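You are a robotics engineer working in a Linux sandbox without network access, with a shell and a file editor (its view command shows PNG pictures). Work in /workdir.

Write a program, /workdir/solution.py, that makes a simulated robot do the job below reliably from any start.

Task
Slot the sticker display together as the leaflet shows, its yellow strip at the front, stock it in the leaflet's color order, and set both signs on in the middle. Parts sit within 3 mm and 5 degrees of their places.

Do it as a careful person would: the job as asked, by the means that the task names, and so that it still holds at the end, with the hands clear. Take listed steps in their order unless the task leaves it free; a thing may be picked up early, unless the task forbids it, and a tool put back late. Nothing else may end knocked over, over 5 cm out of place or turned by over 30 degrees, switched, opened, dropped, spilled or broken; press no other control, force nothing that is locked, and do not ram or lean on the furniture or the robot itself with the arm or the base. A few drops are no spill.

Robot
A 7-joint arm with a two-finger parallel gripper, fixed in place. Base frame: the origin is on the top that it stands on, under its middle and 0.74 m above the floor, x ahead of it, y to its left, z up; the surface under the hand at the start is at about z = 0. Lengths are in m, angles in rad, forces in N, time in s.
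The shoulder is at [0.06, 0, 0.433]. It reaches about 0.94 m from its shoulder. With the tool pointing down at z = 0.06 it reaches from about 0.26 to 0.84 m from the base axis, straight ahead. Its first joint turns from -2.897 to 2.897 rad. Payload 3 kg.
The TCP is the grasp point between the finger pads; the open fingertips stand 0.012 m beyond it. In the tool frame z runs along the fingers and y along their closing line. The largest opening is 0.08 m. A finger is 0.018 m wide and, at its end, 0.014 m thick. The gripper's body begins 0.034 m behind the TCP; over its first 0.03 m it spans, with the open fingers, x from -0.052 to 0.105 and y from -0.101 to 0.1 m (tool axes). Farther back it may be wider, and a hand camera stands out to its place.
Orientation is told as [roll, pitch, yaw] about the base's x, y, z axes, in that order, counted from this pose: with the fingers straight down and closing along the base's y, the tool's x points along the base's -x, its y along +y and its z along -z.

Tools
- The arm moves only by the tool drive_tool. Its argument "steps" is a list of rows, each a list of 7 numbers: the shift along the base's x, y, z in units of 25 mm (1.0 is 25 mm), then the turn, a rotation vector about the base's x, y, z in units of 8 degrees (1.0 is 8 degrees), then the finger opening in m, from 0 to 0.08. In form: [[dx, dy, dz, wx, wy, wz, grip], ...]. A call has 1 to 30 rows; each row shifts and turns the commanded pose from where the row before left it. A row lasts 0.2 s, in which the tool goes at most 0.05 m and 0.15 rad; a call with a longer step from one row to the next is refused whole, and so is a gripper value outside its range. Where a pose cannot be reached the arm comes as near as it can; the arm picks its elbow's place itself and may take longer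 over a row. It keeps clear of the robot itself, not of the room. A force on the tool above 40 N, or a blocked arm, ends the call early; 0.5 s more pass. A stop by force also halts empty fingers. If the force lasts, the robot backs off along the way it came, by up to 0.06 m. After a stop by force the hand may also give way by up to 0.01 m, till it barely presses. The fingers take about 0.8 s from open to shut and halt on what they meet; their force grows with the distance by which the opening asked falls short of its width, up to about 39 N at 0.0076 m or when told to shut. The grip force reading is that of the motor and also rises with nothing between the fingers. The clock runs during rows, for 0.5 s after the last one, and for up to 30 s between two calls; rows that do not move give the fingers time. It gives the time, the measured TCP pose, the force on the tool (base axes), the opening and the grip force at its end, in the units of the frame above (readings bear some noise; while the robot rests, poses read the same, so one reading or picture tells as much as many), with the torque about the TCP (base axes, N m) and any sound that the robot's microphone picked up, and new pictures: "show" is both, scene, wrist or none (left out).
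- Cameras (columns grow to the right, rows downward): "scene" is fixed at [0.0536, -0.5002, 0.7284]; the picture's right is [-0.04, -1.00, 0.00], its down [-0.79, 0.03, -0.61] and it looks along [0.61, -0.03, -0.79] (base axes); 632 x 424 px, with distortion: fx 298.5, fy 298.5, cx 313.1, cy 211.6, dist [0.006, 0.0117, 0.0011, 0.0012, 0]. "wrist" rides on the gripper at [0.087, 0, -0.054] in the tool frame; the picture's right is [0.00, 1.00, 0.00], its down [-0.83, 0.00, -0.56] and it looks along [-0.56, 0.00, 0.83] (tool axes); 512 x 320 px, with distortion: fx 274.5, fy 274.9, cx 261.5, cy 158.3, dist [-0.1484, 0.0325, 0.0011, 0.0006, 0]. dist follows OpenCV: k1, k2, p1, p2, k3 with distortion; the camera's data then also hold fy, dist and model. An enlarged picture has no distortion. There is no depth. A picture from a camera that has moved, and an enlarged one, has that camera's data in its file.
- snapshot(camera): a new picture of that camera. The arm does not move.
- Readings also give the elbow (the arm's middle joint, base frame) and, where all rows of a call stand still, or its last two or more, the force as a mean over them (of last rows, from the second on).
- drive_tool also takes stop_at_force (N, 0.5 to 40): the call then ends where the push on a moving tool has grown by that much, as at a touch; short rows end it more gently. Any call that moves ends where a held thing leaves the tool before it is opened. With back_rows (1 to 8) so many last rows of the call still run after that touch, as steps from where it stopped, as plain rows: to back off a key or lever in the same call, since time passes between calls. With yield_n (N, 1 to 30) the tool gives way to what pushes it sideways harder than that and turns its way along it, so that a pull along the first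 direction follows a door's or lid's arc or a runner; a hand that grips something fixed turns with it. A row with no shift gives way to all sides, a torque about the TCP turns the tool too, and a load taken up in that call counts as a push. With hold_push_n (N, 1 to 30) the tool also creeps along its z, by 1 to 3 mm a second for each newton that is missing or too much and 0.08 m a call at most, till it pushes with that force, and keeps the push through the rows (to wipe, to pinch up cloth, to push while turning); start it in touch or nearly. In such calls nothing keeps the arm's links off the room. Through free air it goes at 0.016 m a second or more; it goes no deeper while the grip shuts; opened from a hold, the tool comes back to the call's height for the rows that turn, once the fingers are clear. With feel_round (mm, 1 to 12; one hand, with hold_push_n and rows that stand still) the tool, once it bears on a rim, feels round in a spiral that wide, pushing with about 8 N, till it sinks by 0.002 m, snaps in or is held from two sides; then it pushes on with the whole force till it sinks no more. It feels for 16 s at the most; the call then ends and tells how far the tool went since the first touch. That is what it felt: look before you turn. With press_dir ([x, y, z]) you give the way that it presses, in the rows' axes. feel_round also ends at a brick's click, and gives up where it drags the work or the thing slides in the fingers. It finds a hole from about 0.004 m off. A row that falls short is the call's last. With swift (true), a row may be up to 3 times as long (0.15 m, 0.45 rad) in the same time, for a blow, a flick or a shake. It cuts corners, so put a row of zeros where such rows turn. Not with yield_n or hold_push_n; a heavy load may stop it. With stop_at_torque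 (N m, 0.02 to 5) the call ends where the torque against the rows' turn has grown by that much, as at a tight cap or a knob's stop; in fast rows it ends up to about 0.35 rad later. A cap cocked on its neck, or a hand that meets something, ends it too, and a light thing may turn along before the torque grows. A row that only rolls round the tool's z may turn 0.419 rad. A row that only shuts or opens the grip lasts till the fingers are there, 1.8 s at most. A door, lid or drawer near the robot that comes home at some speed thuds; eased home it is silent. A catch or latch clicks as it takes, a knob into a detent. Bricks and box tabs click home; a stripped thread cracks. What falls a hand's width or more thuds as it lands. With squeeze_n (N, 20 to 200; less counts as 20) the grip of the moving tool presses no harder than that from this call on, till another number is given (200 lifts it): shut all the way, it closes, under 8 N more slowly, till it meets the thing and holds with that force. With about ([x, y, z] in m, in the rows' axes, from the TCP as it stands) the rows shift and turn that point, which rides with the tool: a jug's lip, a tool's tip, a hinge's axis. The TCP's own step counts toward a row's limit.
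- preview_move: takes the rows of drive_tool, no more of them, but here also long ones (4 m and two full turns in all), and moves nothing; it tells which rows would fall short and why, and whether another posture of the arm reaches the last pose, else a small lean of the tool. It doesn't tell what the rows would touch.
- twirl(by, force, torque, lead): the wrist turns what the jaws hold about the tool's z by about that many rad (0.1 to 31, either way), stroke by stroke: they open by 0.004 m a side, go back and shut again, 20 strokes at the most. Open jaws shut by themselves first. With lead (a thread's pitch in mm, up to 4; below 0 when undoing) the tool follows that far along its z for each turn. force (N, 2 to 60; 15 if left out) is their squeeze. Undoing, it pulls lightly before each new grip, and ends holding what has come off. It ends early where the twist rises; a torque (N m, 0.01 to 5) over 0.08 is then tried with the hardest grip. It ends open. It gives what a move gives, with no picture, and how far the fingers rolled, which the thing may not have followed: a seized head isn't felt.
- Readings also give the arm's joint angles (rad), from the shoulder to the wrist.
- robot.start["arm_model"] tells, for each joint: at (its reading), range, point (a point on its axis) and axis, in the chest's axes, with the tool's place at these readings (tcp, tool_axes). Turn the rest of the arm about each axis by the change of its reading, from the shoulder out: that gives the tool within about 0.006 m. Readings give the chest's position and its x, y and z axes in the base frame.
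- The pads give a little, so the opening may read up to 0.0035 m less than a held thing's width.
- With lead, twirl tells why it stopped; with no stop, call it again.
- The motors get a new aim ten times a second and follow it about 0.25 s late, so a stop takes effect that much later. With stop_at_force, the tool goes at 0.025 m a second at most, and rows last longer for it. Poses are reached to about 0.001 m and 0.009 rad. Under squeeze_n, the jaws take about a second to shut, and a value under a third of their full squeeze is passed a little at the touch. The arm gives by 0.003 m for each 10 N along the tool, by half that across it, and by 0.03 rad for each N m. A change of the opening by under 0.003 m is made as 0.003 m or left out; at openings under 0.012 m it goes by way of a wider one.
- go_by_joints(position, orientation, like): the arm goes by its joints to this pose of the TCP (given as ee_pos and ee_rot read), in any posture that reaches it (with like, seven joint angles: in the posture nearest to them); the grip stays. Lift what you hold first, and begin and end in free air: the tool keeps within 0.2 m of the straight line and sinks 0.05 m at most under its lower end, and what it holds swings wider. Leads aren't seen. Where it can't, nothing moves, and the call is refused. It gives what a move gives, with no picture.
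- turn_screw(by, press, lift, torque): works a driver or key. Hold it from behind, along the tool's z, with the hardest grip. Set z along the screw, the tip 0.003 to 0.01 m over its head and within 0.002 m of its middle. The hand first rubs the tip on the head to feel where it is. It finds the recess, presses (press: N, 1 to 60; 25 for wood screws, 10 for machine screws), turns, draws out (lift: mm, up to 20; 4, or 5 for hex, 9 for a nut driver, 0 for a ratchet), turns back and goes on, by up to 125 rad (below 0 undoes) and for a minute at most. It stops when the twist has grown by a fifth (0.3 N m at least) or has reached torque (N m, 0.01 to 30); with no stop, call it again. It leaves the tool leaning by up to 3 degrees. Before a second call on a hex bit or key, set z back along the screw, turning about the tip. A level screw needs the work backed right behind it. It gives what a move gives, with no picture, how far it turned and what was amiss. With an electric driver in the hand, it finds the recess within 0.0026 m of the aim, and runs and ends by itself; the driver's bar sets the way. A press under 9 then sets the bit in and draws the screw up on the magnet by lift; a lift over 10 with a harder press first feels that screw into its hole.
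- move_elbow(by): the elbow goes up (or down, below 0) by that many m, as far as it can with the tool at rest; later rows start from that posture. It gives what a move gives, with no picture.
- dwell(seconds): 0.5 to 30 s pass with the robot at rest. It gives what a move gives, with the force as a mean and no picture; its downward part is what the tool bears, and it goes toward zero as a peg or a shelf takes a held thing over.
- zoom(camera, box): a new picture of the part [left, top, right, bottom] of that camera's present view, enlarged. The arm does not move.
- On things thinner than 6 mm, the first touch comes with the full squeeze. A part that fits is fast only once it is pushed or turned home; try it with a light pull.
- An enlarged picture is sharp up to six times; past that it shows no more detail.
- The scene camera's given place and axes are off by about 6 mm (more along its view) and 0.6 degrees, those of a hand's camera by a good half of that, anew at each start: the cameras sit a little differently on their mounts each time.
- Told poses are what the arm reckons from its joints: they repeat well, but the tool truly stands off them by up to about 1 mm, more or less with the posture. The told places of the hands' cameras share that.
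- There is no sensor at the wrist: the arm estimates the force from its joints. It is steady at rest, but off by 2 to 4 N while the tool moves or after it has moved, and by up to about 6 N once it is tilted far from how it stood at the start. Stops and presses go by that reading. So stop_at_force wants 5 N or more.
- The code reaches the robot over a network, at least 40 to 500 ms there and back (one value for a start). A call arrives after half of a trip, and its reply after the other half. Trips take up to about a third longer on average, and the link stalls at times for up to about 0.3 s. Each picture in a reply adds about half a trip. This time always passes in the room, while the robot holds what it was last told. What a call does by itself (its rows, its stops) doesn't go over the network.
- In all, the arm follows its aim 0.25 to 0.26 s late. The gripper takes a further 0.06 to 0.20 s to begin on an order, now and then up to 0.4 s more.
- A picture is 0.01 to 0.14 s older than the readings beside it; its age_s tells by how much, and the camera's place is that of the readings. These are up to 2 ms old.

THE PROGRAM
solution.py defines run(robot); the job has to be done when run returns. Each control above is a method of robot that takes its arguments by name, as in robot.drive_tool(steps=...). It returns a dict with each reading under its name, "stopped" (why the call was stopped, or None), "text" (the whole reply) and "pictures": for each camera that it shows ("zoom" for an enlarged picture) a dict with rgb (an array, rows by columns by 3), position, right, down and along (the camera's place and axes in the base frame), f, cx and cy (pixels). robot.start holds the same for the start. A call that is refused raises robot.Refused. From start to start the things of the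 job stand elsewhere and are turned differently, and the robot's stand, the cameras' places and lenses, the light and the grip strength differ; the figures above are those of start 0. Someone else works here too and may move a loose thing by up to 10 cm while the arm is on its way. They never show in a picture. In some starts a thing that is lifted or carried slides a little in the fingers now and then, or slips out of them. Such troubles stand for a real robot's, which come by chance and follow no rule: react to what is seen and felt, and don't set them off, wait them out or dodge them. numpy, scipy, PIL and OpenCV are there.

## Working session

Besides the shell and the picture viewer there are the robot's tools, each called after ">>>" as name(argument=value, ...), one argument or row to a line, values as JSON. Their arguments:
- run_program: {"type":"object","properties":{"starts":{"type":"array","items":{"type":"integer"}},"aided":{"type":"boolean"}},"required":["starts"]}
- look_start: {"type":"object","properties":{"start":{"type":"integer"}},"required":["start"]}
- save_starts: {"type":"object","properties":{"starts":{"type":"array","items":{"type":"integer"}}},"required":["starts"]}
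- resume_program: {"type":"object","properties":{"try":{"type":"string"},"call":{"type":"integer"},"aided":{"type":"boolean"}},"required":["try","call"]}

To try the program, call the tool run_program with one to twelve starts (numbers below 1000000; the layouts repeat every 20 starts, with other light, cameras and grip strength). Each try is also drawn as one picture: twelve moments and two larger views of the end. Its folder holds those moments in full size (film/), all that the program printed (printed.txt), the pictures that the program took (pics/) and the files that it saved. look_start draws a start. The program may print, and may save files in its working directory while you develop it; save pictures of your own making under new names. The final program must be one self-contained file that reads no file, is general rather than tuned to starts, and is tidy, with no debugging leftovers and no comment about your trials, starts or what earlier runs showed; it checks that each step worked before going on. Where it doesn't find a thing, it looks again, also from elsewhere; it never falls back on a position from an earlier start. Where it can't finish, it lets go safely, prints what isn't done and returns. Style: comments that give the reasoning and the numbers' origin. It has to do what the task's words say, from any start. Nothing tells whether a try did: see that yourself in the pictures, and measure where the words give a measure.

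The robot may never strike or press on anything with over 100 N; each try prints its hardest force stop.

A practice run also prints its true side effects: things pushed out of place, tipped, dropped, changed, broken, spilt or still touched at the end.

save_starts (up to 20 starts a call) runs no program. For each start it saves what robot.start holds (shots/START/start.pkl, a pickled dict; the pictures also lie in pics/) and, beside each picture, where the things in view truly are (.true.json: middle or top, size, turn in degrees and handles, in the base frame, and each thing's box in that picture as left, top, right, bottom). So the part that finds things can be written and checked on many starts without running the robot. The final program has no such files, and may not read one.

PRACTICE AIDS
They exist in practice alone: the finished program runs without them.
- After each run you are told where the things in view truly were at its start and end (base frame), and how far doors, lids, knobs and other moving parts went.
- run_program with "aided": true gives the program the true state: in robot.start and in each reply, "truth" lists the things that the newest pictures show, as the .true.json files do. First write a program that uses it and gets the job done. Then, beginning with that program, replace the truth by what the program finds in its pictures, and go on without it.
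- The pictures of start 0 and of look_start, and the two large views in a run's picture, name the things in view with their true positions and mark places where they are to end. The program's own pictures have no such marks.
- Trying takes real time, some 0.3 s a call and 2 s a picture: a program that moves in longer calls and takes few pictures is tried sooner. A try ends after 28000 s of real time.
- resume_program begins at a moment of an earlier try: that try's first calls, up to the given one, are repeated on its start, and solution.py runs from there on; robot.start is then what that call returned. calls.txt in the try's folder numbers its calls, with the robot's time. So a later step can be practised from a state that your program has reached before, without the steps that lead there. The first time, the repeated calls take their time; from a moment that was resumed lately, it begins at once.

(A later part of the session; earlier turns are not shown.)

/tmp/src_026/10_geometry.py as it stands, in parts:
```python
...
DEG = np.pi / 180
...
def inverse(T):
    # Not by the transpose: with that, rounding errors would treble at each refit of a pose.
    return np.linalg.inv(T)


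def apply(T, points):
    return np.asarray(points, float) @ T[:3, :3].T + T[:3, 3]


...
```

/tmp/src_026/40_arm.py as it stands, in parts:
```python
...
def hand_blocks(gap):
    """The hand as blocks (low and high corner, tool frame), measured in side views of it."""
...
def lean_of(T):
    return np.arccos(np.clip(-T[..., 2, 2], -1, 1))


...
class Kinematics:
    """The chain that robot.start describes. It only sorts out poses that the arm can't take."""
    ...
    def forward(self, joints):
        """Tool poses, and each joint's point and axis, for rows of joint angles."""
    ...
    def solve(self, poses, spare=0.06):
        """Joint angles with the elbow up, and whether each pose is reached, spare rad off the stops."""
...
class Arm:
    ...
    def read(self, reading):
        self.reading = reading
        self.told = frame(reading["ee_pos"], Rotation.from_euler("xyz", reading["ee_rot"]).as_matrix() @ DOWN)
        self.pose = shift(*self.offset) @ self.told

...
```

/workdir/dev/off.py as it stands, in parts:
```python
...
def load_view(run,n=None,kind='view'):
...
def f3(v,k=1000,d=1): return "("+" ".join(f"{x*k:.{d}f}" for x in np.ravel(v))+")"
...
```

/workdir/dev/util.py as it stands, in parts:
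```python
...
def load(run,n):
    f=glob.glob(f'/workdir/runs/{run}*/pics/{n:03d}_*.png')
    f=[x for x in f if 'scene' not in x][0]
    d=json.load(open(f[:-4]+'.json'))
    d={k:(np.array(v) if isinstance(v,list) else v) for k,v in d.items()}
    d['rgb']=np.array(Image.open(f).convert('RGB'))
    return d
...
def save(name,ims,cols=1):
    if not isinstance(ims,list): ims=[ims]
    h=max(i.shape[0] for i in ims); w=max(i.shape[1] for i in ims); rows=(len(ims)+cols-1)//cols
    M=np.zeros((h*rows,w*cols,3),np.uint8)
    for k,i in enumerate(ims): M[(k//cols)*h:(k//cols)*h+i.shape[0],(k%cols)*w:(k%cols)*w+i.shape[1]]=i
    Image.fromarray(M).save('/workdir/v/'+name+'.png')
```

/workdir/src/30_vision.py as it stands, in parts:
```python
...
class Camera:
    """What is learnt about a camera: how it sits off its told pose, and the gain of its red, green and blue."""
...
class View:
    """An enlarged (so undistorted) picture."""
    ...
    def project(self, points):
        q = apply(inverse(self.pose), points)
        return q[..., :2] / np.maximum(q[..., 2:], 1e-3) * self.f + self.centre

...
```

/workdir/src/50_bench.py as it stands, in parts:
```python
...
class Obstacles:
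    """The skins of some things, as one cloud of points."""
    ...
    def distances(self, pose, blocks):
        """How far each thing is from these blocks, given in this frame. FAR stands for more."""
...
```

```bash
cd /workdir && cat src/50_bench.py
```

```text
# ----------------------------------------------------------------------------
# The bench: what is known to be where, and moving and looking without touching it
# ----------------------------------------------------------------------------

WHOLE = (0, 0, 512, 320)          # the hand camera's whole picture,
PAST_FINGERS = (64, 0, 448, 240)  # and the part that the fingers leave free
CLOSE_UP = (128, 40, 384, 200)
# A find's merit is its colours' agreement plus the share of its edges found, so 2 at best.
SURE, GOOD, LIKELY, POOR = 1.3, 1.1, 0.9, 0.65
# The median colours of the mat, the base and the leaflet, in the palette's terms.
USUAL = {"mat": (63, 80, 103), "wood": (170, 134, 90), "white": (147, 147, 140)}


def within(centre, radius, floor):
    """That floor, cut down to a disc."""
    return lambda points: np.where(np.linalg.norm((points - centre)[..., :2], axis=-1) < radius, floor(points), np.nan)


class BareMat:
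    """A map of where the mat has been seen bare. The signs' stands are known by this alone."""
    CELL = 0.005

    def __init__(self, mat):
        self.mat = mat
        self.corner = mat.shape.corners[0, :2] + self.CELL / 2
        self.votes = np.zeros(np.round(mat.shape.size[:2] / self.CELL).astype(int))

    def points(self, cells):
        return apply(self.mat.pose, np.c_[self.corner + self.CELL * cells, np.zeros(len(cells))])

    def cells(self, points):
        cells = np.round((apply(inverse(self.mat.pose), points)[..., :2] - self.corner) / self.CELL).astype(int)
        return tuple(np.moveaxis(np.clip(cells, 0, np.array(self.votes.shape) - 1), -1, 0))

    def add(self, view, things):
        cells = np.argwhere(np.isfinite(self.votes))
        pixels = view.project(self.points(cells))
        shown = view.shows(pixels, 2)
        x, y = pixels[shown].astype(int).T
        hidden = np.any([np.isfinite(view.shadow(thing)[y // 2, x // 2]) for thing in things + [view.hand]], axis=0)
        self.votes[tuple(cells[shown].T)] += (2 * view.likeness("mat")[y, x] - 1) * ~hidden

    def free_poses(self, shape, resting, things, appeal):
        """For every 30 degrees, the four best poses in this stance on bare mat. Each comes with its
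        merit: its room (m) plus the appeal of its spot."""
        free = self.votes > 0
        free[[0, -1]] = free[:, [0, -1]] = False
        for thing in things:
            free[self.cells(apply(thing.pose, thing.shape.skin))] = False
        distance = distance_transform_edt(free) * self.CELL
        spots = self.points(2 * np.argwhere(free[::2, ::2]))
        body = np.r_[shape.corners, shape.corners[0] + shape.size * scatter(30, 3)]
        poses = []
        for yaw in range(0, 360, 30):
            turned = turn(EZ, yaw * DEG) @ resting
            room = distance[self.cells(spots[:, None] + apply(turned, body))].min(1)
            merit = np.where(room > 0.009, np.minimum(room, 0.04) + appeal(spots), -np.inf)
            for _ in range(4):
                if np.isfinite(merit.max(initial=-np.inf)):
                    spot = spots[merit.argmax()]
                    poses.append((frame(spot) @ turned, merit.max()))
                    merit[np.linalg.norm(spots - spot, axis=1) < 0.08] = -np.inf
        return poses


class Obstacles:
    """The skins of some things, as one cloud of points."""
    FAR = 0.02

    def __init__(self, things):
        skins = [apply(thing.pose, thing.shape.skin) for thing in things]
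        self.things, self.points = things, np.concatenate(skins)
        self.owners = np.repeat(np.arange(len(things)), [len(skin) for skin in skins])

    def distances(self, pose, blocks):
        """How far each thing is from these blocks, given in this frame. FAR stands for more."""
        points = apply(inverse(pose), self.points)
        near = ((points > blocks[:, 0].min(0) - self.FAR) & (points < blocks[:, 1].max(0) + self.FAR)).all(1)
        distances = np.full(len(self.things), self.FAR)
        np.minimum.at(distances, self.owners[near], distances_to_blocks(points[near], blocks))
        return distances


class Bench:
    def __init__(self, robot):
        self.robot, self.arm = robot, Arm(robot)
        self.camera = Camera()
        self.mount = inverse(self.arm.pose) @ View(robot.start["pictures"]["wrist"], self.camera).told
        self.sightings = []       # pairs of the tool's and the camera's told poses
        self.base, self.leaflet = Thing("base", base_shape()), Thing("leaflet", leaflet_shape())
        self.mat, self.table = Thing("mat", mat_shape()), Thing("table", table_shape())
        self.pedestal = Thing("pedestal", pedestal_shape(), np.eye(4))
        self.parts, self.holders = [], []
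        self.level = MAT_HEIGHT * MM      # the mat's top
        self.bare = BareMat(self.mat)
        self.held, self.held_by, self.held_gap, self.taken_from = None, None, 0.0, None
        self.grasp = None         # the tool's pose in the held part's frame
        self.mishaps = []         # tool poses at which a step went wrong
        self.unseen = 0.305       # how high a thing may be that stands unseen: at first, a leaning A3 sheet

    def things(self, *but):
        return [t for t in [self.pedestal, self.base, self.leaflet] + self.holders + self.parts
                if t.pose is not None and t not in but]

    def backdrop(self, *but):
        return self.things(*but) + [self.table] * (self.table.pose is not None)

    @property
    def ceiling(self):
        """The hand travels above all that is loose."""
        return max([self.unseen] + [part.top + 0.02 for part in self.parts
                                    if not (part.pose is None or part.placed or part is self.held)])

    @property
    def facing(self):
        """The heading of the display's x, in degrees; a look from its front goes 90 more."""
        return heading(self.base.pose[:3, 0]) / DEG

    def on_mat(self, points, margin=0.0):
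        return (abs(apply(inverse(self.mat.pose), points)[..., :2]) < self.mat.shape.size[:2] / 2 + margin).all(-1)

    # ---- clearances

    def headroom(self, tool, gap):
        """How far the hand is above the mat or the table. All but the fingers are known less well, by 4 mm."""
        corners = apply(tool, [corners_of(*block) for block in hand_blocks(gap)])
        floor = 0.0 if self.mat.pose is None else self.level - MAT_HEIGHT * MM * ~self.on_mat(corners, 0.01)
        return ((corners[..., 2] - floor).min(1) - 0.004 * (np.arange(len(corners)) >= 8)).min()

    def is_free(self, tool, obstacles):
        """Whether the hand and its load have 15 mm all round at this pose."""
        bodies = [(tool, hand_blocks(max(self.arm.gap, self.arm.grip)))]
        if self.held:
            bodies.append((tool @ inverse(self.grasp), self.held.shape.corners[None, [0, -1]]))
        return all(obstacles.distances(*body).min() > 0.015 for body in bodies)

    def underside(self, tool):
        """The height of the lowest point of the hand or its load."""
        heights = lowest(tool, hand_blocks(OPEN))
        if self.held:
            heights = np.r_[heights, lowest(tool @ inverse(self.grasp), self.held.shape.corners[None, [0, -1]])]
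        return heights.min()

    def aloft(self, tool, extra=0.0):
        """This pose, raised if need be till the hand and its load are above the ceiling."""
        for _ in range(2):
            tool = self.arm.chain.eased(shift(z=max(0, self.ceiling + extra - self.underside(tool))) @ tool)
        return tool

    def column(self, tool, height):
        """Poses on the way straight up from this one. Any lean sets in so slowly that the ends of a load stay off the floor."""
        return [self.arm.chain.eased(shift(z=z) @ tool, (z - 0.01) / 0.1)
                for z in np.linspace(0, height, 2 + int(height / 0.02))[1:]]

    # ---- moving

    def lowered(self, poses, obstacles, first, last):
        """A way across that has been let down as far as there is room, so that a load that slips has no far fall.
        It rises and falls only once, and keeps above the first and the last height at its ends."""
        heights = []
        for tool in poses:
            drop, most = 0.0, self.underside(tool) - self.level - 0.028     # the signs' stands are 20 mm high
            while drop < most and self.is_free(shift(z=-min(drop + 0.012, most)) @ tool, obstacles):
                drop = min(drop + 0.012, most)
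            heights.append(tool[2, 3] - drop)
        heights = maximum_filter1d([first, *heights, last], 3)[1:-1]
        heights = np.minimum(np.maximum.accumulate(heights), np.maximum.accumulate(heights[::-1])[::-1])
        return [self.arm.chain.eased(shift(z=z - tool[2, 3]) @ tool) for z, tool in zip(heights, poses)]

    def route(self, goal):
        """A path through free air: up, across and down. None if there is none."""
        arm, obstacles = self.arm, Obstacles(self.things(self.held))
        for extra, detour in itertools.product((0, 0.04, 0.09, 0.2), (False, True)):
            up, over = self.aloft(arm.pose, extra), self.aloft(goal, extra)
            across = arm.chain.swing(up, over, 0.02)
            if detour:      # by way of an easy pose: upright, at middle reach
                middle = across[len(across) // 2]
                via = tool_pose(0.55 * unit(middle[:3, 3] * [1, 1, 0]) + middle[2, 3] * EZ, yaw=yaw_of(middle))
                across = arm.chain.swing(up, via, 0.02) + arm.chain.swing(via, over, 0.02)
            across = [self.aloft(T) for T in across]
            if not all(self.is_free(T, obstacles) for T in across if min(apart(T, up)[0], apart(T, over)[0]) > 0.03):
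                continue
            ways = [[up] + across]
            if self.held and all(part.pose is not None for part in self.parts):
                ways.insert(0, self.lowered(ways[0], obstacles, arm.pose[2, 3], goal[2, 3]))
            for way in ways:
                if arm.chain.solve(way + [goal], 0.03)[1].all():
                    rise, fall = (self.column(end, (top - end)[2, 3]) for end, top in ((arm.pose, way[0]), (goal, way[-1])))
                    return rise + way[1:] + fall[::-1] + [goal]
        return None

    def move(self, path, **options):
        """Follows a path that should be free."""
        stopped = self.arm.follow(path, **options)
        self.check_hold()
        distance, angle = apart(self.arm.pose, path[-1])
        if distance > 0.004 or angle > 0.04:
            raise Trouble(f"the arm fell {distance / MM:.0f} mm and {angle / DEG:.0f} degrees short ({stopped})")

    def travel(self, goal):
        path = self.route(goal)
        if path is None:
            raise Trouble("there is no free way to where the hand should go")
        self.move(path, pace=0.03 if self.held else 0.045)

    def unwind(self):
        """Row by row, the arm's first and third joints can wind up against each other till one meets its stop.
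        High over the middle of its reach there is room to undo that."""
        if abs(self.arm.reading["joint angles"][2]) > 0.9 and not self.held:
            self.arm.follow(self.route(tool_pose((0.55, 0, 0.45))) or [self.arm.pose])
            if self.arm.pose[2, 3] > 0.44:
                self.arm.unwind()

    def check_hold(self):
        if self.held:
            self.held.pose = self.arm.pose @ inverse(self.grasp)
            if self.arm.gap < 0.5 * self.held_gap:
                self.lose(self.held)
                raise Trouble("it slipped out of the fingers")

    def lose(self, part):
        part.last_seen, part.pose, part.placed = part.middle * [1, 1, 0] + 0.03 * EZ, None, False
        part.may_lie = True
        if part is self.held:
            self.held = None

    # ---- looking

    def snap(self, box=WHOLE):
        picture = self.robot.zoom(camera="wrist", box=list(box))["pictures"]["zoom"]
        view = View(picture, self.camera, Thing("hand", fingers_shape(round(self.arm.gap / MM * 2) / 2)))
        self.sightings.append((self.arm.told, view.told))
        # The hand settles by up to 0.5 mm after a move's last reading; the camera's place is newer.
        view.hand.pose = self.arm.pose = view.told @ inverse(self.mount)
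        self.check_hold()
        return view

    def look_at(self, point, azimuth, elevation, distance, box=PAST_FINGERS):
        """A view of a point, from as near the given direction (degrees) as the arm can manage; or None."""
        # The box's middle lies this far off the optical axis (row 158, 275 px a radian).
        dip = ((box[1] + box[3]) / 2 - 158) / 275
        options = sorted(itertools.product(range(-150, 181, 30), (elevation, 56, 75, 88), (0, 0.08)),
                         key=lambda o: abs(o[0]) + 2 * abs(o[1] - elevation) + 300 * o[2])
        tools = []
        for swerve, steep, farther in options:
            eye = frame(point) @ turn(EZ, (azimuth + swerve + 90) * DEG) @ turn(EX, (90 + steep) * DEG)
            tools.append(eye @ shift(z=-distance - farther) @ turn(EX, dip) @ inverse(self.mount))
        self.unwind()
        obstacles = Obstacles(self.things(self.held))
        for tool, reached in zip(tools, self.arm.chain.solve(tools, 0.15)[1]):
            fit_for_it = reached and np.allclose(tool, self.aloft(tool))
            if fit_for_it and all(self.is_free(T, obstacles) for T in [tool] + self.column(tool, 0.2)):
                if path := self.route(tool):
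                    self.arm.follow(path)
                    return self.snap(box)
        return None

    def find_base(self):
        """Looks where the scene camera sees the mat, then all over the arm's reach."""
        scene = View(self.robot.zoom(camera="scene", box=[0, 0, 632, 424])["pictures"]["zoom"], Camera())
        blue = scene.on_level(np.argwhere(scene.bluest())[:, ::-1], 0.0)
        blue = blue[(abs(np.linalg.norm(blue, axis=1) - 0.6) < 0.35) & (blue[:, 0] > 0.15)]
        spots = [np.median(blue, axis=0)] if len(blue) > 200 else []
        spots += [apply(turn(EZ, angle * DEG), 0.55 * EX) for angle in (0, -30, 30, -60, 60)]
        for spot in spots:
            view = self.look_at(spot, heading(spot) / DEG, 75, 0.5, WHOLE)
            if view and view.bluest().mean() > 0.05:
                self.camera.gain = np.median(view.rgb[view.bluest()], axis=0) / USUAL["mat"]
                # The table and the floor are wooden, too, so the search keeps to the mat.
                sides = ConvexHull(view.on_level(np.argwhere(view.bluest())[:, ::-1], 0.0)[:, :2]).equations
                merit, pose = search(self.base, [view], [], [stance(self.base.shape, np.eye(4))], lambda points: np.where(
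                    (points[..., :2] @ sides[:, :2].T + sides[:, 2] < 0).all(-1), 0.008, np.nan), 0.008)
                if merit > SURE:
                    self.base.pose = frame(pose[:3, 3]) @ turn(EZ, heading(pose[:3, 0]))
                    return view
        raise Trouble("the base was not found")

    def balance(self, views):
        """The three large things serve as a colour chart, but for channels that the camera cuts off."""
        chart = (self.mat, self.base, self.leaflet)
        shown = np.array([np.median(np.concatenate([
            view.rgb[::2, ::2][np.isfinite(view.shadow(thing)) & (view.likeness(thing.shape.colour)[::2, ::2] > 0.5)]
            for view in views]), axis=0) for thing in chart])
        self.camera.gain = np.average(shown / [USUAL[thing.shape.colour] for thing in chart], 0, shown < 245)

    def calibrate(self, views):
        """The base stands still, so views of it from several sides tell how the camera sits on the hand."""
        # The camera's told place is the tool's plus the mount, which turns with the hand, plus up to 1 mm that doesn't.
        tools, eyes = np.transpose(self.sightings, (1, 0, 2, 3))
        system = np.r_[np.c_[np.concatenate(tools[:, :3, :3]), np.tile(np.eye(3), (len(tools), 1))], 0.3 * np.eye(6)[3:]]
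        mount, self.arm.offset = np.linalg.lstsq(system, np.r_[(eyes - tools)[:, :3, 3].ravel(), 0, 0, 0], None)[0].reshape(2, 3)
        self.mount = frame(mount, Rotation.from_matrix((inverse(tools) @ eyes)[:, :3, :3]).mean().as_matrix())
        for view in views:
            view.hand.pose = view.told @ inverse(self.mount)
        loose = [0.004] * 3 + [0.007] * 3       # twice what the robot's maker gives
        spread = [0.01, 0.01, 0.01, 0, 0, 0.03]
        fit([self.base], views, self.things(self.base), self.base.pose, spread, (12, 9, 6, 4, 3), loose)
        share, _ = fit([self.base], views, self.things(self.base), self.base.pose, spread, (14, 9, 5, 3, 2, 2), loose, True)
        if share < 0.6:
            raise Trouble("the views of the base do not agree")
        self.level = self.base.pose[2, 3] - BASE_HEIGHT * MM

    def around(self, x, y, z=0.0):
        return apply(self.base.pose, (x, y, z))

    def sweep(self, turned=0):
        """Views that take in the mat and a margin round it: from the front, and toward both ends."""
        views = []
        for x, azimuth, elevation in ((-0.2, 60, 78), (-0.12, 90, 65), (0.16, 90, 72), (0.27, 0, 62), (0.3, 130, 80)):
            views.append(self.look_at(self.around(x, 0.03), self.facing + azimuth + turned, elevation, 0.44))
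        return [view for view in views if view]

    def survey(self):
        views = [self.find_base()] + self.sweep()
        self.calibrate(views)
        for azimuth in (90, 0, 180, 270):
            views += filter(None, [self.look_at(self.around(0, 0.1), self.facing + azimuth, 56, 0.5, WHOLE)])
            for thing, leaning, lean, slack in ((self.mat, 0, 0, 0.003), (self.leaflet, -30, 0.05, 0.007)):
                if thing.pose is None:
                    merit, pose = search(thing, views, self.things(), [stance(thing.shape, turn(EX, leaning * DEG))],
                                         within(self.base.middle, 0.6, lambda points: self.level - slack / 2), slack, lean)
                    thing.pose = pose if merit > LIKELY else None
            if self.mat.pose is not None and self.leaflet.pose is not None:
                break
        else:
            raise Trouble("the mat or the leaflet was not found")
        self.balance(views)
        self.unseen = 0.135       # the tallest part stands 0.111 m high
        close = [self.look_at(self.base.middle, self.facing + azimuth, elevation, 0.28, WHOLE)
                 for azimuth, elevation in ((90, 50), (0, 80), (-90, 70))]
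        views += filter(None, close)
        self.calibrate(views)
        self.mat.pose = self.table.pose = frame([*self.mat.pose[:2, 3], self.level]) @ turn(EZ, heading(self.mat.pose[:3, 0]))
        return views

    def read_leaflet(self):
        """The colours in the leaflet's view from above: rows from the front, columns from the left."""
        cells = np.array([[PLAN_MIDDLE + PLAN_SCALE * np.array([(column - 1) * BOX_PITCH + dx, 0, (row - 1) * 24.5 + dz])
                           for dx in (-12, -4, 4, 12) for dz in (-2, 2)] for row in range(3) for column in range(3)]) * MM
        azimuth = heading(self.leaflet.pose[:3, 1]) / DEG
        votes = np.zeros((9, 9))
        for swerve, elevation in ((0, 65), (-40, 75), (40, 56), (0, 85)):
            view = self.look_at(apply(self.leaflet.pose, PLAN_MIDDLE * MM), azimuth + swerve, elevation, 0.33, (160, 60, 352, 180))
            if view:
                sheet = Thing("leaflet", self.leaflet.shape, self.leaflet.pose)
                fit([sheet], [view], self.things(self.leaflet), sheet.pose, [0.003] * 3 + [0.005] * 3, (8, 5, 3, 2))
                points = apply(sheet.pose, cells.reshape(-1, 3))
                pixels = view.project(points)
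                seen = view.shows(pixels, 1)
                for thing in self.things(self.leaflet):
                    seen &= np.isinf(thing.hit(view.pose[:3, 3], view.rays(pixels)))
                x, y = np.round(pixels * seen[:, None]).astype(int).T
                votes += np.transpose([(view.likeness(c)[y, x] * seen).reshape(9, -1).mean(1) for c in BOX_COLOURS])
                cell, colour = linear_sum_assignment(-votes)
                # One cell may be hidden: it takes the colour that is left.
                if (votes[cell, colour] > 0.4).sum() >= 8:
                    return np.array(BOX_COLOURS)[colour].reshape(3, 3)
        raise Trouble("the leaflet's colour order could not be read")

    def floor(self, points):
        """The height of what a loose part rests on here: the table, the mat or the base. The leaflet's
        drawings are in the parts' colours, so what seems to be in it or behind it doesn't count."""
        x, y, _ = np.moveaxis(apply(inverse(self.leaflet.pose), points * [1, 1, 0]), -1, 0)
        on_base = (abs(apply(inverse(self.base.pose), points)[..., :2]) < self.base.shape.size[:2] / 2).all(-1)
        height = self.level + MM * (BASE_HEIGHT * on_base - MAT_HEIGHT * ~self.on_mat(points))
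        return np.where(self.on_mat(points, 0.2) & ((abs(x) > 0.21) | (y < 0)), height, np.nan)

    def tell_from_twin(self, part, views):
        """Turns a pose into its twin if the views say so. Returns whether they leave no doubt."""
        if part.twin is None or not part.may_lie:
            return True
        poses, others = np.array([part.pose, part.pose @ part.twin]), self.backdrop(part)
        if part.holes:      # proof is a quarter of their rims
            rims = [np.concatenate([edge_offsets(view, Thing("holes", part.holes, pose), others, 3)[2] for view in views])
                    for pose in poses]
            proofs = np.array([((abs(rim) < 2).sum() + 3) / (len(rim) + 10) for rim in rims]) / 0.25
        else:               # proof is half a box's white ring, or both of a rail's notches
            proofs = sum(Evidence(view, part.shape, others).weigh(poses, 600)[0] for view in views) / (270 * MM ** 2)
        if np.ptp(proofs) > 1:
            part.pose = poses[proofs.argmax()]
        return np.ptp(proofs) > 1

    def haunt(self, part):
        """The floor on which a part is sought: all of it, or that round where it was last seen."""
        return self.floor if part.last_seen is None else within(part.last_seen, 0.25, self.floor)

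    def settle(self, part, pose, views):
        """Takes a find in one of the part's stances as its pose."""
        part.pose, part.last_seen = pose, None
        if not (part.carrier and part.upright):     # a stand may raise a sign; else the floor pins the depth
            part.pose = shift(z=self.floor(part.middle) - part.bottom) @ pose
            fit([part], views, self.backdrop(part), frame(part.middle), [0.004, 0.004, 0, 0, 0, 0.03], (5, 3, 2, 2))

    def seek(self, part, views, least=LIKELY, stances=None):
        """Searches these views for a loose part, and keeps its pose if the find has that much merit."""
        merit, pose = search(part, views, self.backdrop(part), stances or part.stances, self.haunt(part))
        if merit > least:
            self.settle(part, pose, views)
            # From afar, the small sign covers too few pixels to be sure of.
            part.in_doubt = not (self.tell_from_twin(part, views) and part.upright and merit > SURE and part.shape.size[0] > 0.04)
        return merit > least

    def stray_colour(self, part, views):
        """The spots at which these views show the part's colour though no known thing accounts for it."""
        spots = [np.zeros((0, 3))]
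        for view in views:
            patch = (Evidence(view, part.shape, self.backdrop()).votes[0] > 0.5).astype(np.uint8)
            pixels = 2 * np.argwhere(cv2.erode(patch, np.ones((5, 5), np.uint8))[::2, ::2])[:, ::-1]
            spots.append(view.on_level(pixels, self.level + 0.02))
        spots = np.concatenate(spots)
        return spots[np.isfinite(self.haunt(part)(spots))]

    def study(self, part, spot):
        """Looks closely, from three sides, at a part that may lie anyhow near this spot, or lean on something.
        Returns whether it was made out."""
        looks = [self.look_at(spot, heading(spot) / DEG + swerve, 60, 0.28, CLOSE_UP) for swerve in (0, 120, -120)]
        return self.judge(part, spot, [view for view in looks if view])

    def judge(self, part, spot, views):
        """Plain resting is the likeliest, so any other pose has to fit the views clearly better."""
        others, floor = self.backdrop(part), within(spot, 0.1, self.floor)

        def rated(pose):
            return (0, None) if pose is None else (merit_by_view(part, pose, views, others), pose)

        resting, pose = rated(search(part, views, others, part.stances, floor)[1])
        finds = [(GOOD, None)]
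        if part.pose is not None and views:
            refine(part, views, others, frame(part.shape.middle), [0.002] * 3 + [0.02] * 3, [0.005] * 3 + [0.1] * 3)
            finds.append(rated(part.pose))
        if max(resting, finds[-1][0]) < 1.65:
            finds.append(rated(search(part, views, others, part.stances, lambda points: floor(points) + 0.03, 0.035, tumbled=True)[1]))
        merit, part.pose = max(finds, key=lambda find: find[0])
        if resting > max(merit - 0.1, GOOD):
            self.settle(part, pose, views)
        if part.pose is not None:
            self.tell_from_twin(part, views)
        part.in_doubt, part.last_seen = False, part.last_seen if part.pose is None else None
        return part.pose is not None

    def find_parts(self, views):
        """Sure finds come first, and the larger of two look-alikes before the smaller, lest one take the other's place."""
        parts = sorted(self.parts, key=lambda part: -len(part.shape.specks) * part.shape.speck_area)
        for turned in (0, 60):
            views = views if not turned else self.sweep(turned)
            for sure, part in itertools.product((True, False), parts):
                if part.pose is None:
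                    self.seek(part, views, *((SURE, part.stances[:1]) if sure else ()))
            for view in views:
                self.bare.add(view, self.things())
            if all(part.pose is not None for part in parts):
                break
        for part in parts:
            if part.holder and part.pose is not None:
                part.holder.pose = frame([*part.pose[:2, 3], self.level]) @ turn(EZ, heading(part.pose[:3, 0]))
                self.holders.append(part.holder)
```

```bash
cd /workdir && cat src/55_plans.py && cat dev/off.py
```

```text
# ----------------------------------------------------------------------------
# Planning: a chain of carries takes a part from stop to stop, till it is in its place
# ----------------------------------------------------------------------------

PICK, PUT = 0, 1
LEAST_ROOM = (0.0015, 0.0005)   # for the hand as it picks a part, and as it puts one: then the part guides it
MOST_LEAN = 52 * DEG
CARRY_PRICE = 3.0               # on a scale where the hand's leaning by one radian costs 1

# A stop has a price for setting the part down there, and one for leaving it there. Its kind is "home" (the part's
# place in the display), "mat", "holder" (on end in one) or "dump" (on the mat, but tilted as it was found).
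Stop = collections.namedtuple("Stop", "pose price end_price kind", defaults=["mat"])
# The hands are the tool poses and openings that the carry needs room for; blockers are the loose things in that room.
Carry = collections.namedtuple("Carry", "part grasp opening stop price hands blockers")


class Chains:
    """The prices of picking and of putting a part, at each stop and with each grasp. Stop 0 is where it is.
    They start out hopeful, and only those on the cheapest chain are checked, over and over, till that one stands."""

    def __init__(self, bench, part, grasps, stops, loose):
        self.bench, self.part, self.kinematics = bench, part, bench.arm.chain
        self.stops = [Stop(part.pose, np.inf, np.inf)] + stops
        self.grasps, self.obstacles = grasps, Obstacles(bench.things(part))
        self.tolls = np.array([CARRY_PRICE * thing.bother if thing in loose else np.inf for thing in self.obstacles.things])
        poses, stop_prices, self.end_prices, kinds = map(np.array, zip(*self.stops))
        floors = np.minimum(lowest(poses, part.shape.corners[None, [0, -1]])[:, 0], bench.level)
        self.prices = np.stack([self.hopeful_prices(grasp, poses, floors) for grasp in self.grasps], -1)
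        self.prices[PUT] += stop_prices[:, None] + 3 * CARRY_PRICE * np.outer(kinds == "home", [g.interim for g in grasps])
        self.within_reach, self.checks, self.rooms = set(), {}, {}
        if part is bench.held:
            self.prices[PICK, 0], self.rooms[PICK, 0, 0] = 0, np.full(len(self.tolls), Obstacles.FAR)

    def hopeful_prices(self, grasp, poses, floors):
        """Leaning costs, and so do a wrist near its stop, a long turn of it, and the likes of what went wrong before."""
        tools = poses @ np.array([grasp.tool @ turn(EX, grasp.roll), grasp.tool])[:, None]
        lean, wrist = lean_of(tools), self.kinematics.wrist_turn(tools)
        prices = lean + 0.02 * (wrist - self.kinematics.middle[6]) ** 2
        prices[PICK] += CARRY_PRICE + grasp.cost
        prices[PICK, 0] += 0.05 * abs(wrist[PICK, 0] - self.kinematics.wrist_turn(self.bench.arm.pose))
        prices[PUT] += 0.05 * abs(wrist[PUT] - wrist[PICK, 0])
        for mishap in self.bench.mishaps:       # alike means within 15 mm and 20 degrees
            prices += 1.5 * np.exp(-(((tools - mishap) / [0.5, 0.5, 0.5, 0.015]) ** 2).sum((-2, -1)))
        return np.where((lean < MOST_LEAN) & (lowest(tools, hand_blocks(grasp.gap)).min(-1) > floors), prices, np.inf)

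    def tool(self, kind, s, g):
        return self.grasps[g].over(self.stops[s].pose) if kind == PICK else self.stops[s].pose @ self.grasps[g].tool

    def hands(self, kind, s, g):
        """The tool poses and openings on the way to a stop and from it, the lowest first."""
        grasp, tool = self.grasps[g], self.tool(kind, s, g)
        if kind == PICK:
            near = grasp.over(self.stops[s].pose, 0.02)
            way = [shift(z=grasp.feel) @ tool, between(tool, near, 0.5), near]
            return [(T, grasp.entry_gap) for T in way + self.bench.column(near, 0.08)]
        # Shut, the pads may overhang the part and land on the one beside it.
        off = grasp.leaving(self.stops[s].pose) @ tool
        return ([(T, grasp.gap) for T in [tool, off] + self.bench.column(off, 0.1)]
                + [(T, grasp.width - 0.002) for T in [tool] + self.bench.column(tool, 0.02)])

    def check_reach(self, kind, s):
        """The first 15 mm up must go without a change of lean: the part may still be in its holder."""
        hopefuls = np.nonzero(np.isfinite(self.prices[kind, s]))[0]
        poses = [T for g in hopefuls for tool in [self.tool(kind, s, g)]
                 for T in (tool, shift(z=0.015) @ tool, self.kinematics.eased(shift(z=0.12) @ tool))]
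        self.prices[kind, s, hopefuls[~self.kinematics.solve(poses)[1].reshape(-1, 3).all(1)]] = np.inf
        self.within_reach.add((kind, s))

    def check(self, kind, s, g):
        """Raises a price to the true one. It pauses at each rise, as the link may then be of no more interest."""
        if (kind, s) not in self.within_reach:
            self.check_reach(kind, s)
        hands, rooms = self.hands(kind, s, g), np.full(len(self.tolls), Obstacles.FAR)
        if np.isinf(self.prices[kind, s, g]) or self.bench.headroom(*hands[0]) < LEAST_ROOM[PUT]:
            self.prices[kind, s, g] = np.inf
            yield True
        for tool, gap in hands:
            clear = rooms >= LEAST_ROOM[kind]
            rooms = np.minimum(rooms, self.obstacles.distances(tool, hand_blocks(gap)))
            if toll := self.tolls[clear & (rooms < LEAST_ROOM[kind])].sum():
                self.prices[kind, s, g] += toll
                yield True
        # Tight room costs, and so does an arm that is folded to its limit.
        self.prices[kind, s, g] += (max(0, (1, 0.5)[kind] - rooms[rooms >= LEAST_ROOM[kind]].min() / 0.008)
                                    + 5 * apart(hands[0][0], self.kinematics.eased(hands[0][0]))[1])
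        self.rooms[kind, s, g] = rooms

    def cheapest(self):
        """The picks and puts of the cheapest chain of up to four carries, by the prices so far."""
        to_go = self.end_prices
        for _ in range(4):
            onward = self.prices[PUT] + to_go[:, None]
            totals = self.prices[PICK] + onward.min(0)
            to_go, before = np.minimum(to_go, totals.min(1)), to_go
            if (to_go == before).all():
                break
        chain, s = [], 0
        while to_go[s] < self.end_prices[s]:
            g = totals[s].argmin()
            chain += [(PICK, s, g), (PUT, s := onward[:, g].argmin(), g)]
        return chain

    def first_carry(self):
        """The first carry of the cheapest chain that stands the checks; or None."""
        for _ in range(4000):       # some twenty seconds' worth
            chain = self.cheapest()
            unchecked = [link for link in chain if link not in self.rooms]
            if not unchecked:
                return self.carry(*chain[:2]) if chain else None
            for link in unchecked:
                if next(self.checks.setdefault(link, self.check(*link)), False):
                    break
        return None

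    def carry(self, pick, put):
        grasp, tool = self.grasps[pick[2]], self.tool(*pick)
        # Room to spare goes into a wider opening, unless that takes a finger down to the floor.
        spare = min(self.rooms[pick].min() - 0.002, self.bench.headroom(tool, grasp.entry_gap) / (abs(tool[2, 1]) + 0.01))
        blocked = (self.rooms[pick] < LEAST_ROOM[PICK]) | (self.rooms[put] < LEAST_ROOM[PUT])
        return Carry(self.part, grasp, min(OPEN, grasp.entry_gap + np.clip(spare, 0, 0.012)), self.stops[put[1]],
                     self.prices[pick] + self.prices[put], self.hands(*pick) + self.hands(*put),
                     list(itertools.compress(self.obstacles.things, blocked)))


# offline helpers: load solution + a saved view as a Job
import sys, os, pickle, glob, time
sys.path.insert(0,'/workdir/dev')
exec(''.join(open(f).read() for f in sorted(glob.glob('/workdir/src/*.py'))))
from util import save
class FakeRobot:
    def __init__(s,start): s.start=start
_h=open('/workdir/dev/hooks.py').read(); exec(_h[_h.index('def _restore'):_h.index('def _dump')])
def load_view(run,n=None,kind='view'):
    d0=glob.glob(f'/workdir/runs/{run}')[0]
    f=sorted(glob.glob(d0+'/view*.pkl'))[-1] if n is None else f'{d0}/{kind}{n:03d}.pkl'
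    d=pickle.load(open(f,'rb'))
    st=d0+'/start.pkl'
    job=Job(FakeRobot(pickle.load(open(st if os.path.exists(st) else f"/workdir/shots/{int(d0.split('start')[-1])%20}/start.pkl",'rb'))))
    _restore(job,d); H=d['hand']
    job.arm.read(dict(job.arm.reading,finger_gap=d['gap'])); job.arm.pose=job.arm.aim=H; job.truth=d['truth']
    if 'rgb' not in d: return job,None
    T=d['told']
    view=View(dict(rgb=d['rgb'],position=T[:3,3],right=T[:3,0],down=T[:3,1],along=T[:3,2],f=d['f'],cx=d['centre'][0],cy=d['centre'][1]),job.camera if kind=='view' else Camera(),Thing('hand',fingers_shape(round(d['gap']/MM*2)/2),H))
    return job,view
def draw(view,things,scale=2):
    im=np.clip(view.rgb,0,255).astype(np.uint8); im=cv2.resize(im,None,fx=scale,fy=scale,interpolation=cv2.INTER_CUBIC)
    for t in things:
        P,sl,off=edge_offsets(view,t,[o for o in things if o is not t],2)
        for q,o in zip((view.project(P)+.5)*scale-.5,off): cv2.circle(im,tuple(int(x) for x in np.round(q)),0,(0,255,0) if abs(o)<0.8 else (255,0,255),-1)
    return np.ascontiguousarray(im[::-1,::-1])
def dry_run(job,verbose=True,only=None):
    for w in job.sequence if only is None else [job.by[only]]:
        for k in range(12):
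            if w.placed: break
            t=time.time(); c=job.plan(w)
            if not c:
                print('   FAIL',w.name,'r %.2f'%np.linalg.norm(w.middle[:2]),f3(apply(inverse(job.base.pose),w.middle),d=0),'t %.1f'%(time.time()-t)); w.pose=job.places(w)[0]; w.placed=True; break
            part,last,goal=c.part,c.stop.kind=='home',c.stop.pose
            l=lean_of(c.grasp.over(part.pose))/DEG
            if verbose or not last or c.price>4.5 or time.time()-t>2: print('  ',w.name,'|',part.name if part is not w else '','' if last else c.stop.kind.upper()+f3(apply(inverse(job.base.pose),goal[:3,3]),d=0)+str(goal[2,:3].round(1)),f3(c.grasp.tool[:3,3],d=0),'w %.0f'%(c.grasp.width*1000),'lean %.0f %.0f'%(l,lean_of(goal@c.grasp.tool)/DEG),'roll %.0f'%(c.grasp.roll/DEG),'price %.2f open %.0f t %.1f'%(c.price-3,c.opening*1000,time.time()-t))
            if not part.carrier and not part.holder:
                cells=np.argwhere(np.isfinite(job.bare.votes)); job.bare.votes[tuple(cells[np.linalg.norm(job.bare.points(cells)-part.middle*[1,1,0],axis=1)<0.045].T)]=1
            part.pose=goal; part.placed=last
        else: print('   LOOP',w.name)
def f3(v,k=1000,d=1): return "("+" ".join(f"{x*k:.{d}f}" for x in np.ravel(v))+")"
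def six(T):
    s=untwist(T); return f3(s[:3])+f3(s[3:],1/DEG)
if __name__=='__main__':
    # off.py run scale cols n n n : overlays with the poses known at the next saved view
    run,scale,cols=sys.argv[1],int(sys.argv[2]),int(sys.argv[3]); ims=[]
    for n in sys.argv[4:]:
        job,view=load_view(run,int(n)); ims.append(draw(view,job.things(),scale) if scale>1 else np.ascontiguousarray(view.rgb.astype(np.uint8)[::-1,::-1]))
        cv2.putText(ims[-1],n,(4,14),0,0.5,(255,0,255),1)
    save('a',ims,cols)
```

```bash
cd /workdir && cat > /tmp/armv.py <<'E'
exec(open('/workdir/dev/off.py').read().split("if __name__")[0])
st=pickle.load(open('/workdir/runs/031_start91/start.pkl','rb'))
K=Kinematics(st)
ims=[]
for k in range(6):
    pic,j=pickle.load(open(f'/workdir/runs/031_start91/arm{k}.pkl','rb'))
    v=View(pic,Camera())
    T,P,A=K.forward(np.array([j]))
    P,A,T=P[0],A[0],T[0]
    im=np.ascontiguousarray(pic['rgb']).astype(np.uint8).copy()
    def pt(p): return tuple(int(x) for x in np.round(v.project(np.array([p]))[0]))
    cv2.line(im,pt(P[3]),pt(P[5]),(255,0,0),1)
    cv2.line(im,pt(P[5]),pt(P[5]+0.1*A[5]),(0,255,0),1)
    cv2.line(im,pt(P[5]),pt(P[6]),(0,0,255),1)
    cv2.line(im,pt(P[6]),pt(T[:3,3]),(255,0,255),1)
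    cv2.line(im,pt(P[5]),pt(P[5]-0.1*A[4]),(255,255,0),1)
    print(im.shape,np.round(j,2))
    ims.append(im)
save('a',ims,2)
E
python3 /tmp/armv.py
```

```text
(421, 632, 3) [ 0.09  0.7  -0.51  1.94  0.55  0.65 -0.77]
(421, 632, 3) [-0.29  0.74 -0.53  1.87  0.57  0.69 -1.15]
(421, 632, 3) [-0.64  0.97 -0.53  1.44  0.56  0.89 -1.34]
(421, 632, 3) [ 0.06  0.75 -0.13  1.83  1.    0.1  -0.99]
(421, 632, 3) [-0.52  0.96 -0.31  1.3   0.63  1.35 -1.03]
(421, 632, 3) [ 0.17  0.92 -0.77  1.9   0.35  0.33 -0.64]
```

View /workdir/v/a.png

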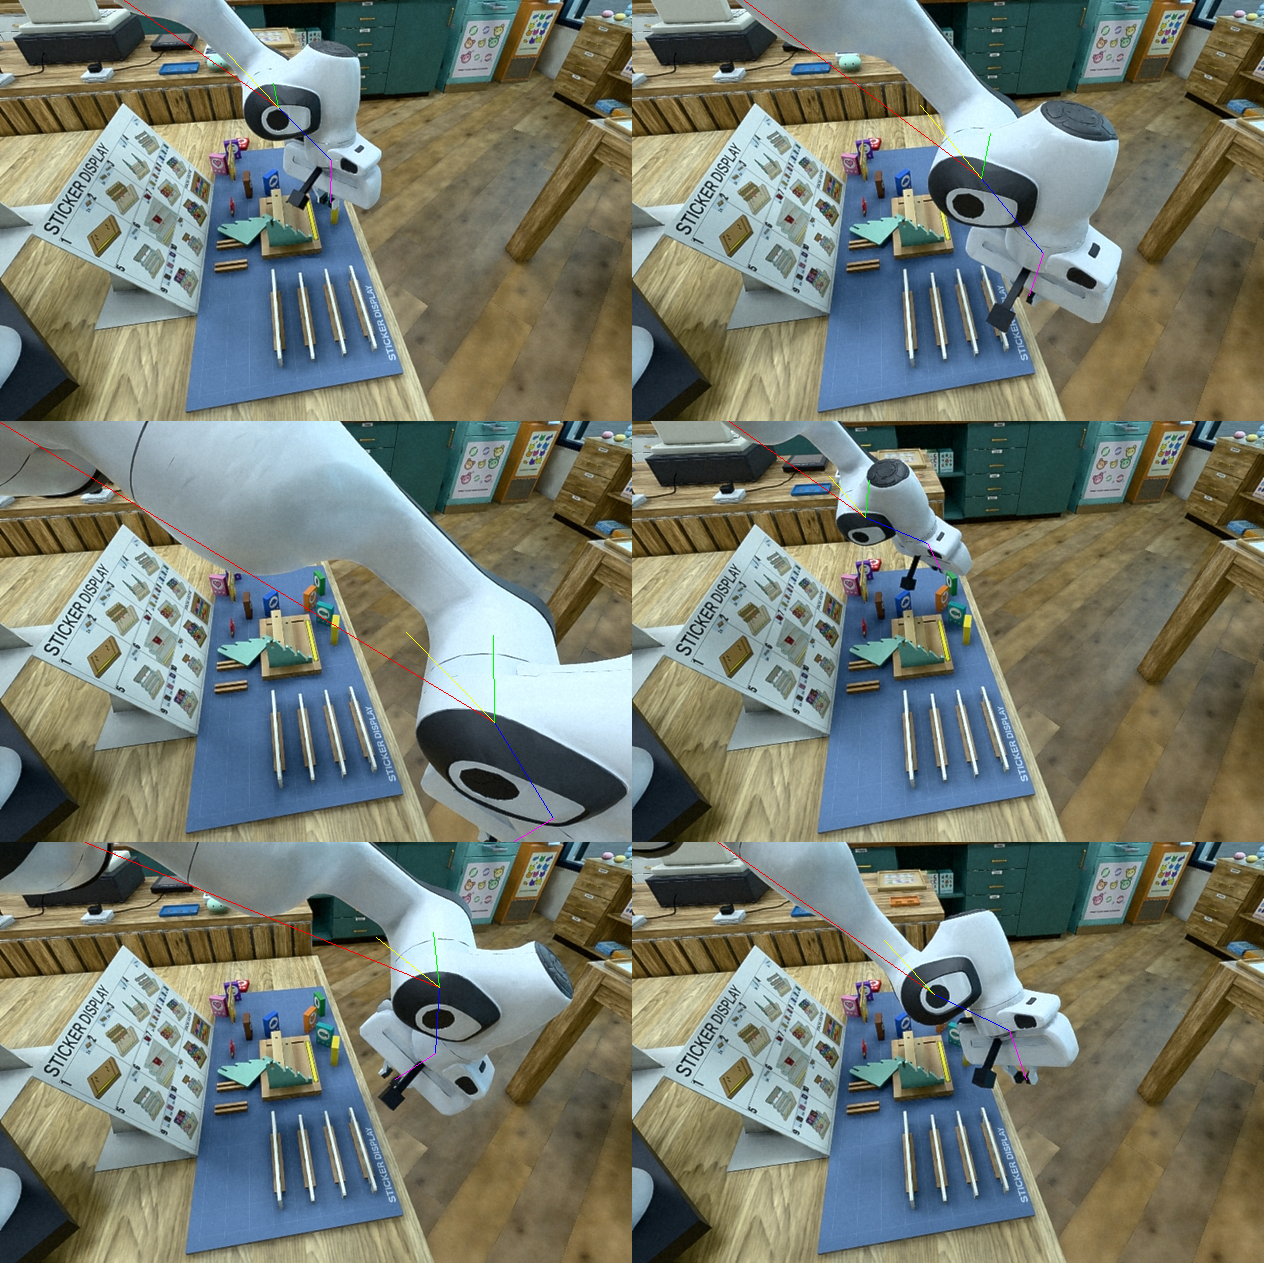

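```bash
cd /workdir && grep -n "def leaflet_shape" -A22 src/20_kit.py; grep -n "def pedestal_shape" -A10 src/20_kit.py; grep -n "skin" src/10_geometry.py; ls runs/030_start91 | head -30 | tr '\n' ' '; cat > /tmp/fa.py <<'E'
exec(open('/workdir/dev/off.py').read().split("if __name__")[0])
f=sorted(glob.glob('/workdir/runs/030_start91/state*.pkl'))[0]
job,_=load_view('030_start91',int(f[-7:-4]),'state')
K=job.arm.chain
J=np.array([[-0.143,0.719,0.033,2.377,-0.401,0.052,-2.075],[0.452,0.719,-0.518,2.515,0.073,-0.375,0.579],[0.405,0.841,-0.456,2.45,0.099,-0.429,0.606],[0.38,0.871,-0.431,2.428,0.112,-0.442,0.585]])
T,P,A=K.forward(J)
pts=apply(job.leaflet.pose,job.leaflet.shape.skin); print(len(pts), pts[:,2].max())
S=np.array([(0,-0.01,.05),(0,0.04,.05),(0,0.085,.05),(.05,.09,.04),(.1,.085,.035),(.14,.07,.04),(.18,.04,.05),(.22,0,.06),(.27,0,.06),(.32,0,.06)])
for t,p,a in zip(T,P,A):
    print('fore dir', np.round(a[4]@(p[5]-p[3]),3), 'tcp',f3(t[:3,3],d=0),'lean',lean_of(t)/DEG)
    C=p[5]-S[:,:1]*a[4]+S[:,1:2]*a[5]
    d=np.linalg.norm(C[:,None]-pts,axis=2).min(1)-S[:,2]
    print(np.round(d*1000), 'hand',Obstacles([job.leaflet]).distances(t,hand_blocks(.05)))
    print(' leaflet frame', f3(apply(inverse(job.leaflet.pose),C[d.argmin()]),d=0))
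    print(' solve', np.round(K.solve([t])[0][0],2))
E
python3 /tmp/fa.py
```

```text
85:def leaflet_shape():
86-    """An A3 sheet, with twelve drawings in three rows; it is read from its -y side."""
87-    shape = Shape("white", 36.0).block((-210, 0, 0), (210, 3, 297))
88-    for x, z in itertools.product((-151, -50, 50, 151), (45, 131, 217)):
89-        shape.mark(oblong((x, 0, z), 70, 54, EX, EZ), -EY, "")
90-    shape.mark(oblong(PLAN_MIDDLE, 200 * PLAN_SCALE, 136 * PLAN_SCALE, EX, EZ), -EY, "wood", -1)
91-    return shape.mark(oblong(PLAN_MIDDLE, 179 * PLAN_SCALE, 84 * PLAN_SCALE, EX, EZ), -EY, "")
92-
93-
94-def mat_shape():
95-    return Shape("mat", 100.0).block((-380, -180, -1), (380, 180, 0))
96-
97-
98-def table_shape():
99-    """The wood round the mat, in the mat's frame."""
100-    shape = Shape("wood", 1e5)
101-    for side in (-1, 1):
102-        shape.solid(corners_of((side * 378, -2000, -2), (side * 2000, 2000, -1)))
103-        shape.solid(corners_of((-2000, side * 178, -2), (2000, side * 2000, -1)))
104-    return shape
105-
106-
107-def pedestal_shape():
107:def pedestal_shape():
108-    """The robot's own slab and column, in the base frame."""
109-    shape = Shape("black", 25.0).solid(corners_of((-215, -135, 0), (150, 225, 103)))
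110-    return shape.solid(corners_of((-110, -90, 103), (130, 90, 300)))
105:    its skin (for clearances).
118:        self.skin = np.zeros((0, 3))
151:        points = [self.skin / MM, vertices]
159:        self.skin = np.concatenate([points[first], vertices]) * MM
calls.txt film film.png log.txt pics printed.txt solution.py start.pkl state094.pkl state115.pkl state135.pkl state156.pkl state178.pkl state183.pkl state188.pkl view099.pkl view102.pkl view104.pkl view107.pkl view110.pkl view112.pkl view117.pkl view120.pkl view122.pkl view125.pkl view127.pkl view129.pkl view131.pkl view138.pkl view141.pkl 1476 0.26466896335699186
fore dir 0.384 tcp (512 -14 30) lean 0.14138763899486695
[ 69.  32.  -3.  28.  65.  98. 135. 178. 219. 263.] hand [0.02]
 leaflet frame (-33 -47 238)
 solve [-0.03  0.71  0.    2.39  0.    0.04 -2.39]
fore dir 0.384 tcp (549 -102 108) lean 28.503758008431795
[ 62.  26.  -7.  13.  42.  74. 112. 156. 198. 241.] hand [0.02]
 leaflet frame (-44 -43 234)
 solve [ 0.4   0.7  -0.44  2.51  0.22 -0.38  0.44]
fore dir 0.384 tcp (549 -101 68) lean 28.491562574103177
[ 42.   6. -27.  -5.  19.  42.  78. 122. 162. 204.] hand [0.02]
 leaflet frame (-45 -22 200)
 solve [ 0.36  0.83 -0.4   2.45  0.19 -0.43  0.5 ]
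fore dir 0.384 tcp (549 -102 57) lean 28.337318785453636
[ 37.   1. -31.  -9.  16.  36.  71. 115. 153. 196.] hand [0.02]
 leaflet frame (-45 -18 190)
 solve [ 0.35  0.86 -0.38  2.42  0.19 -0.45  0.5 ]
```

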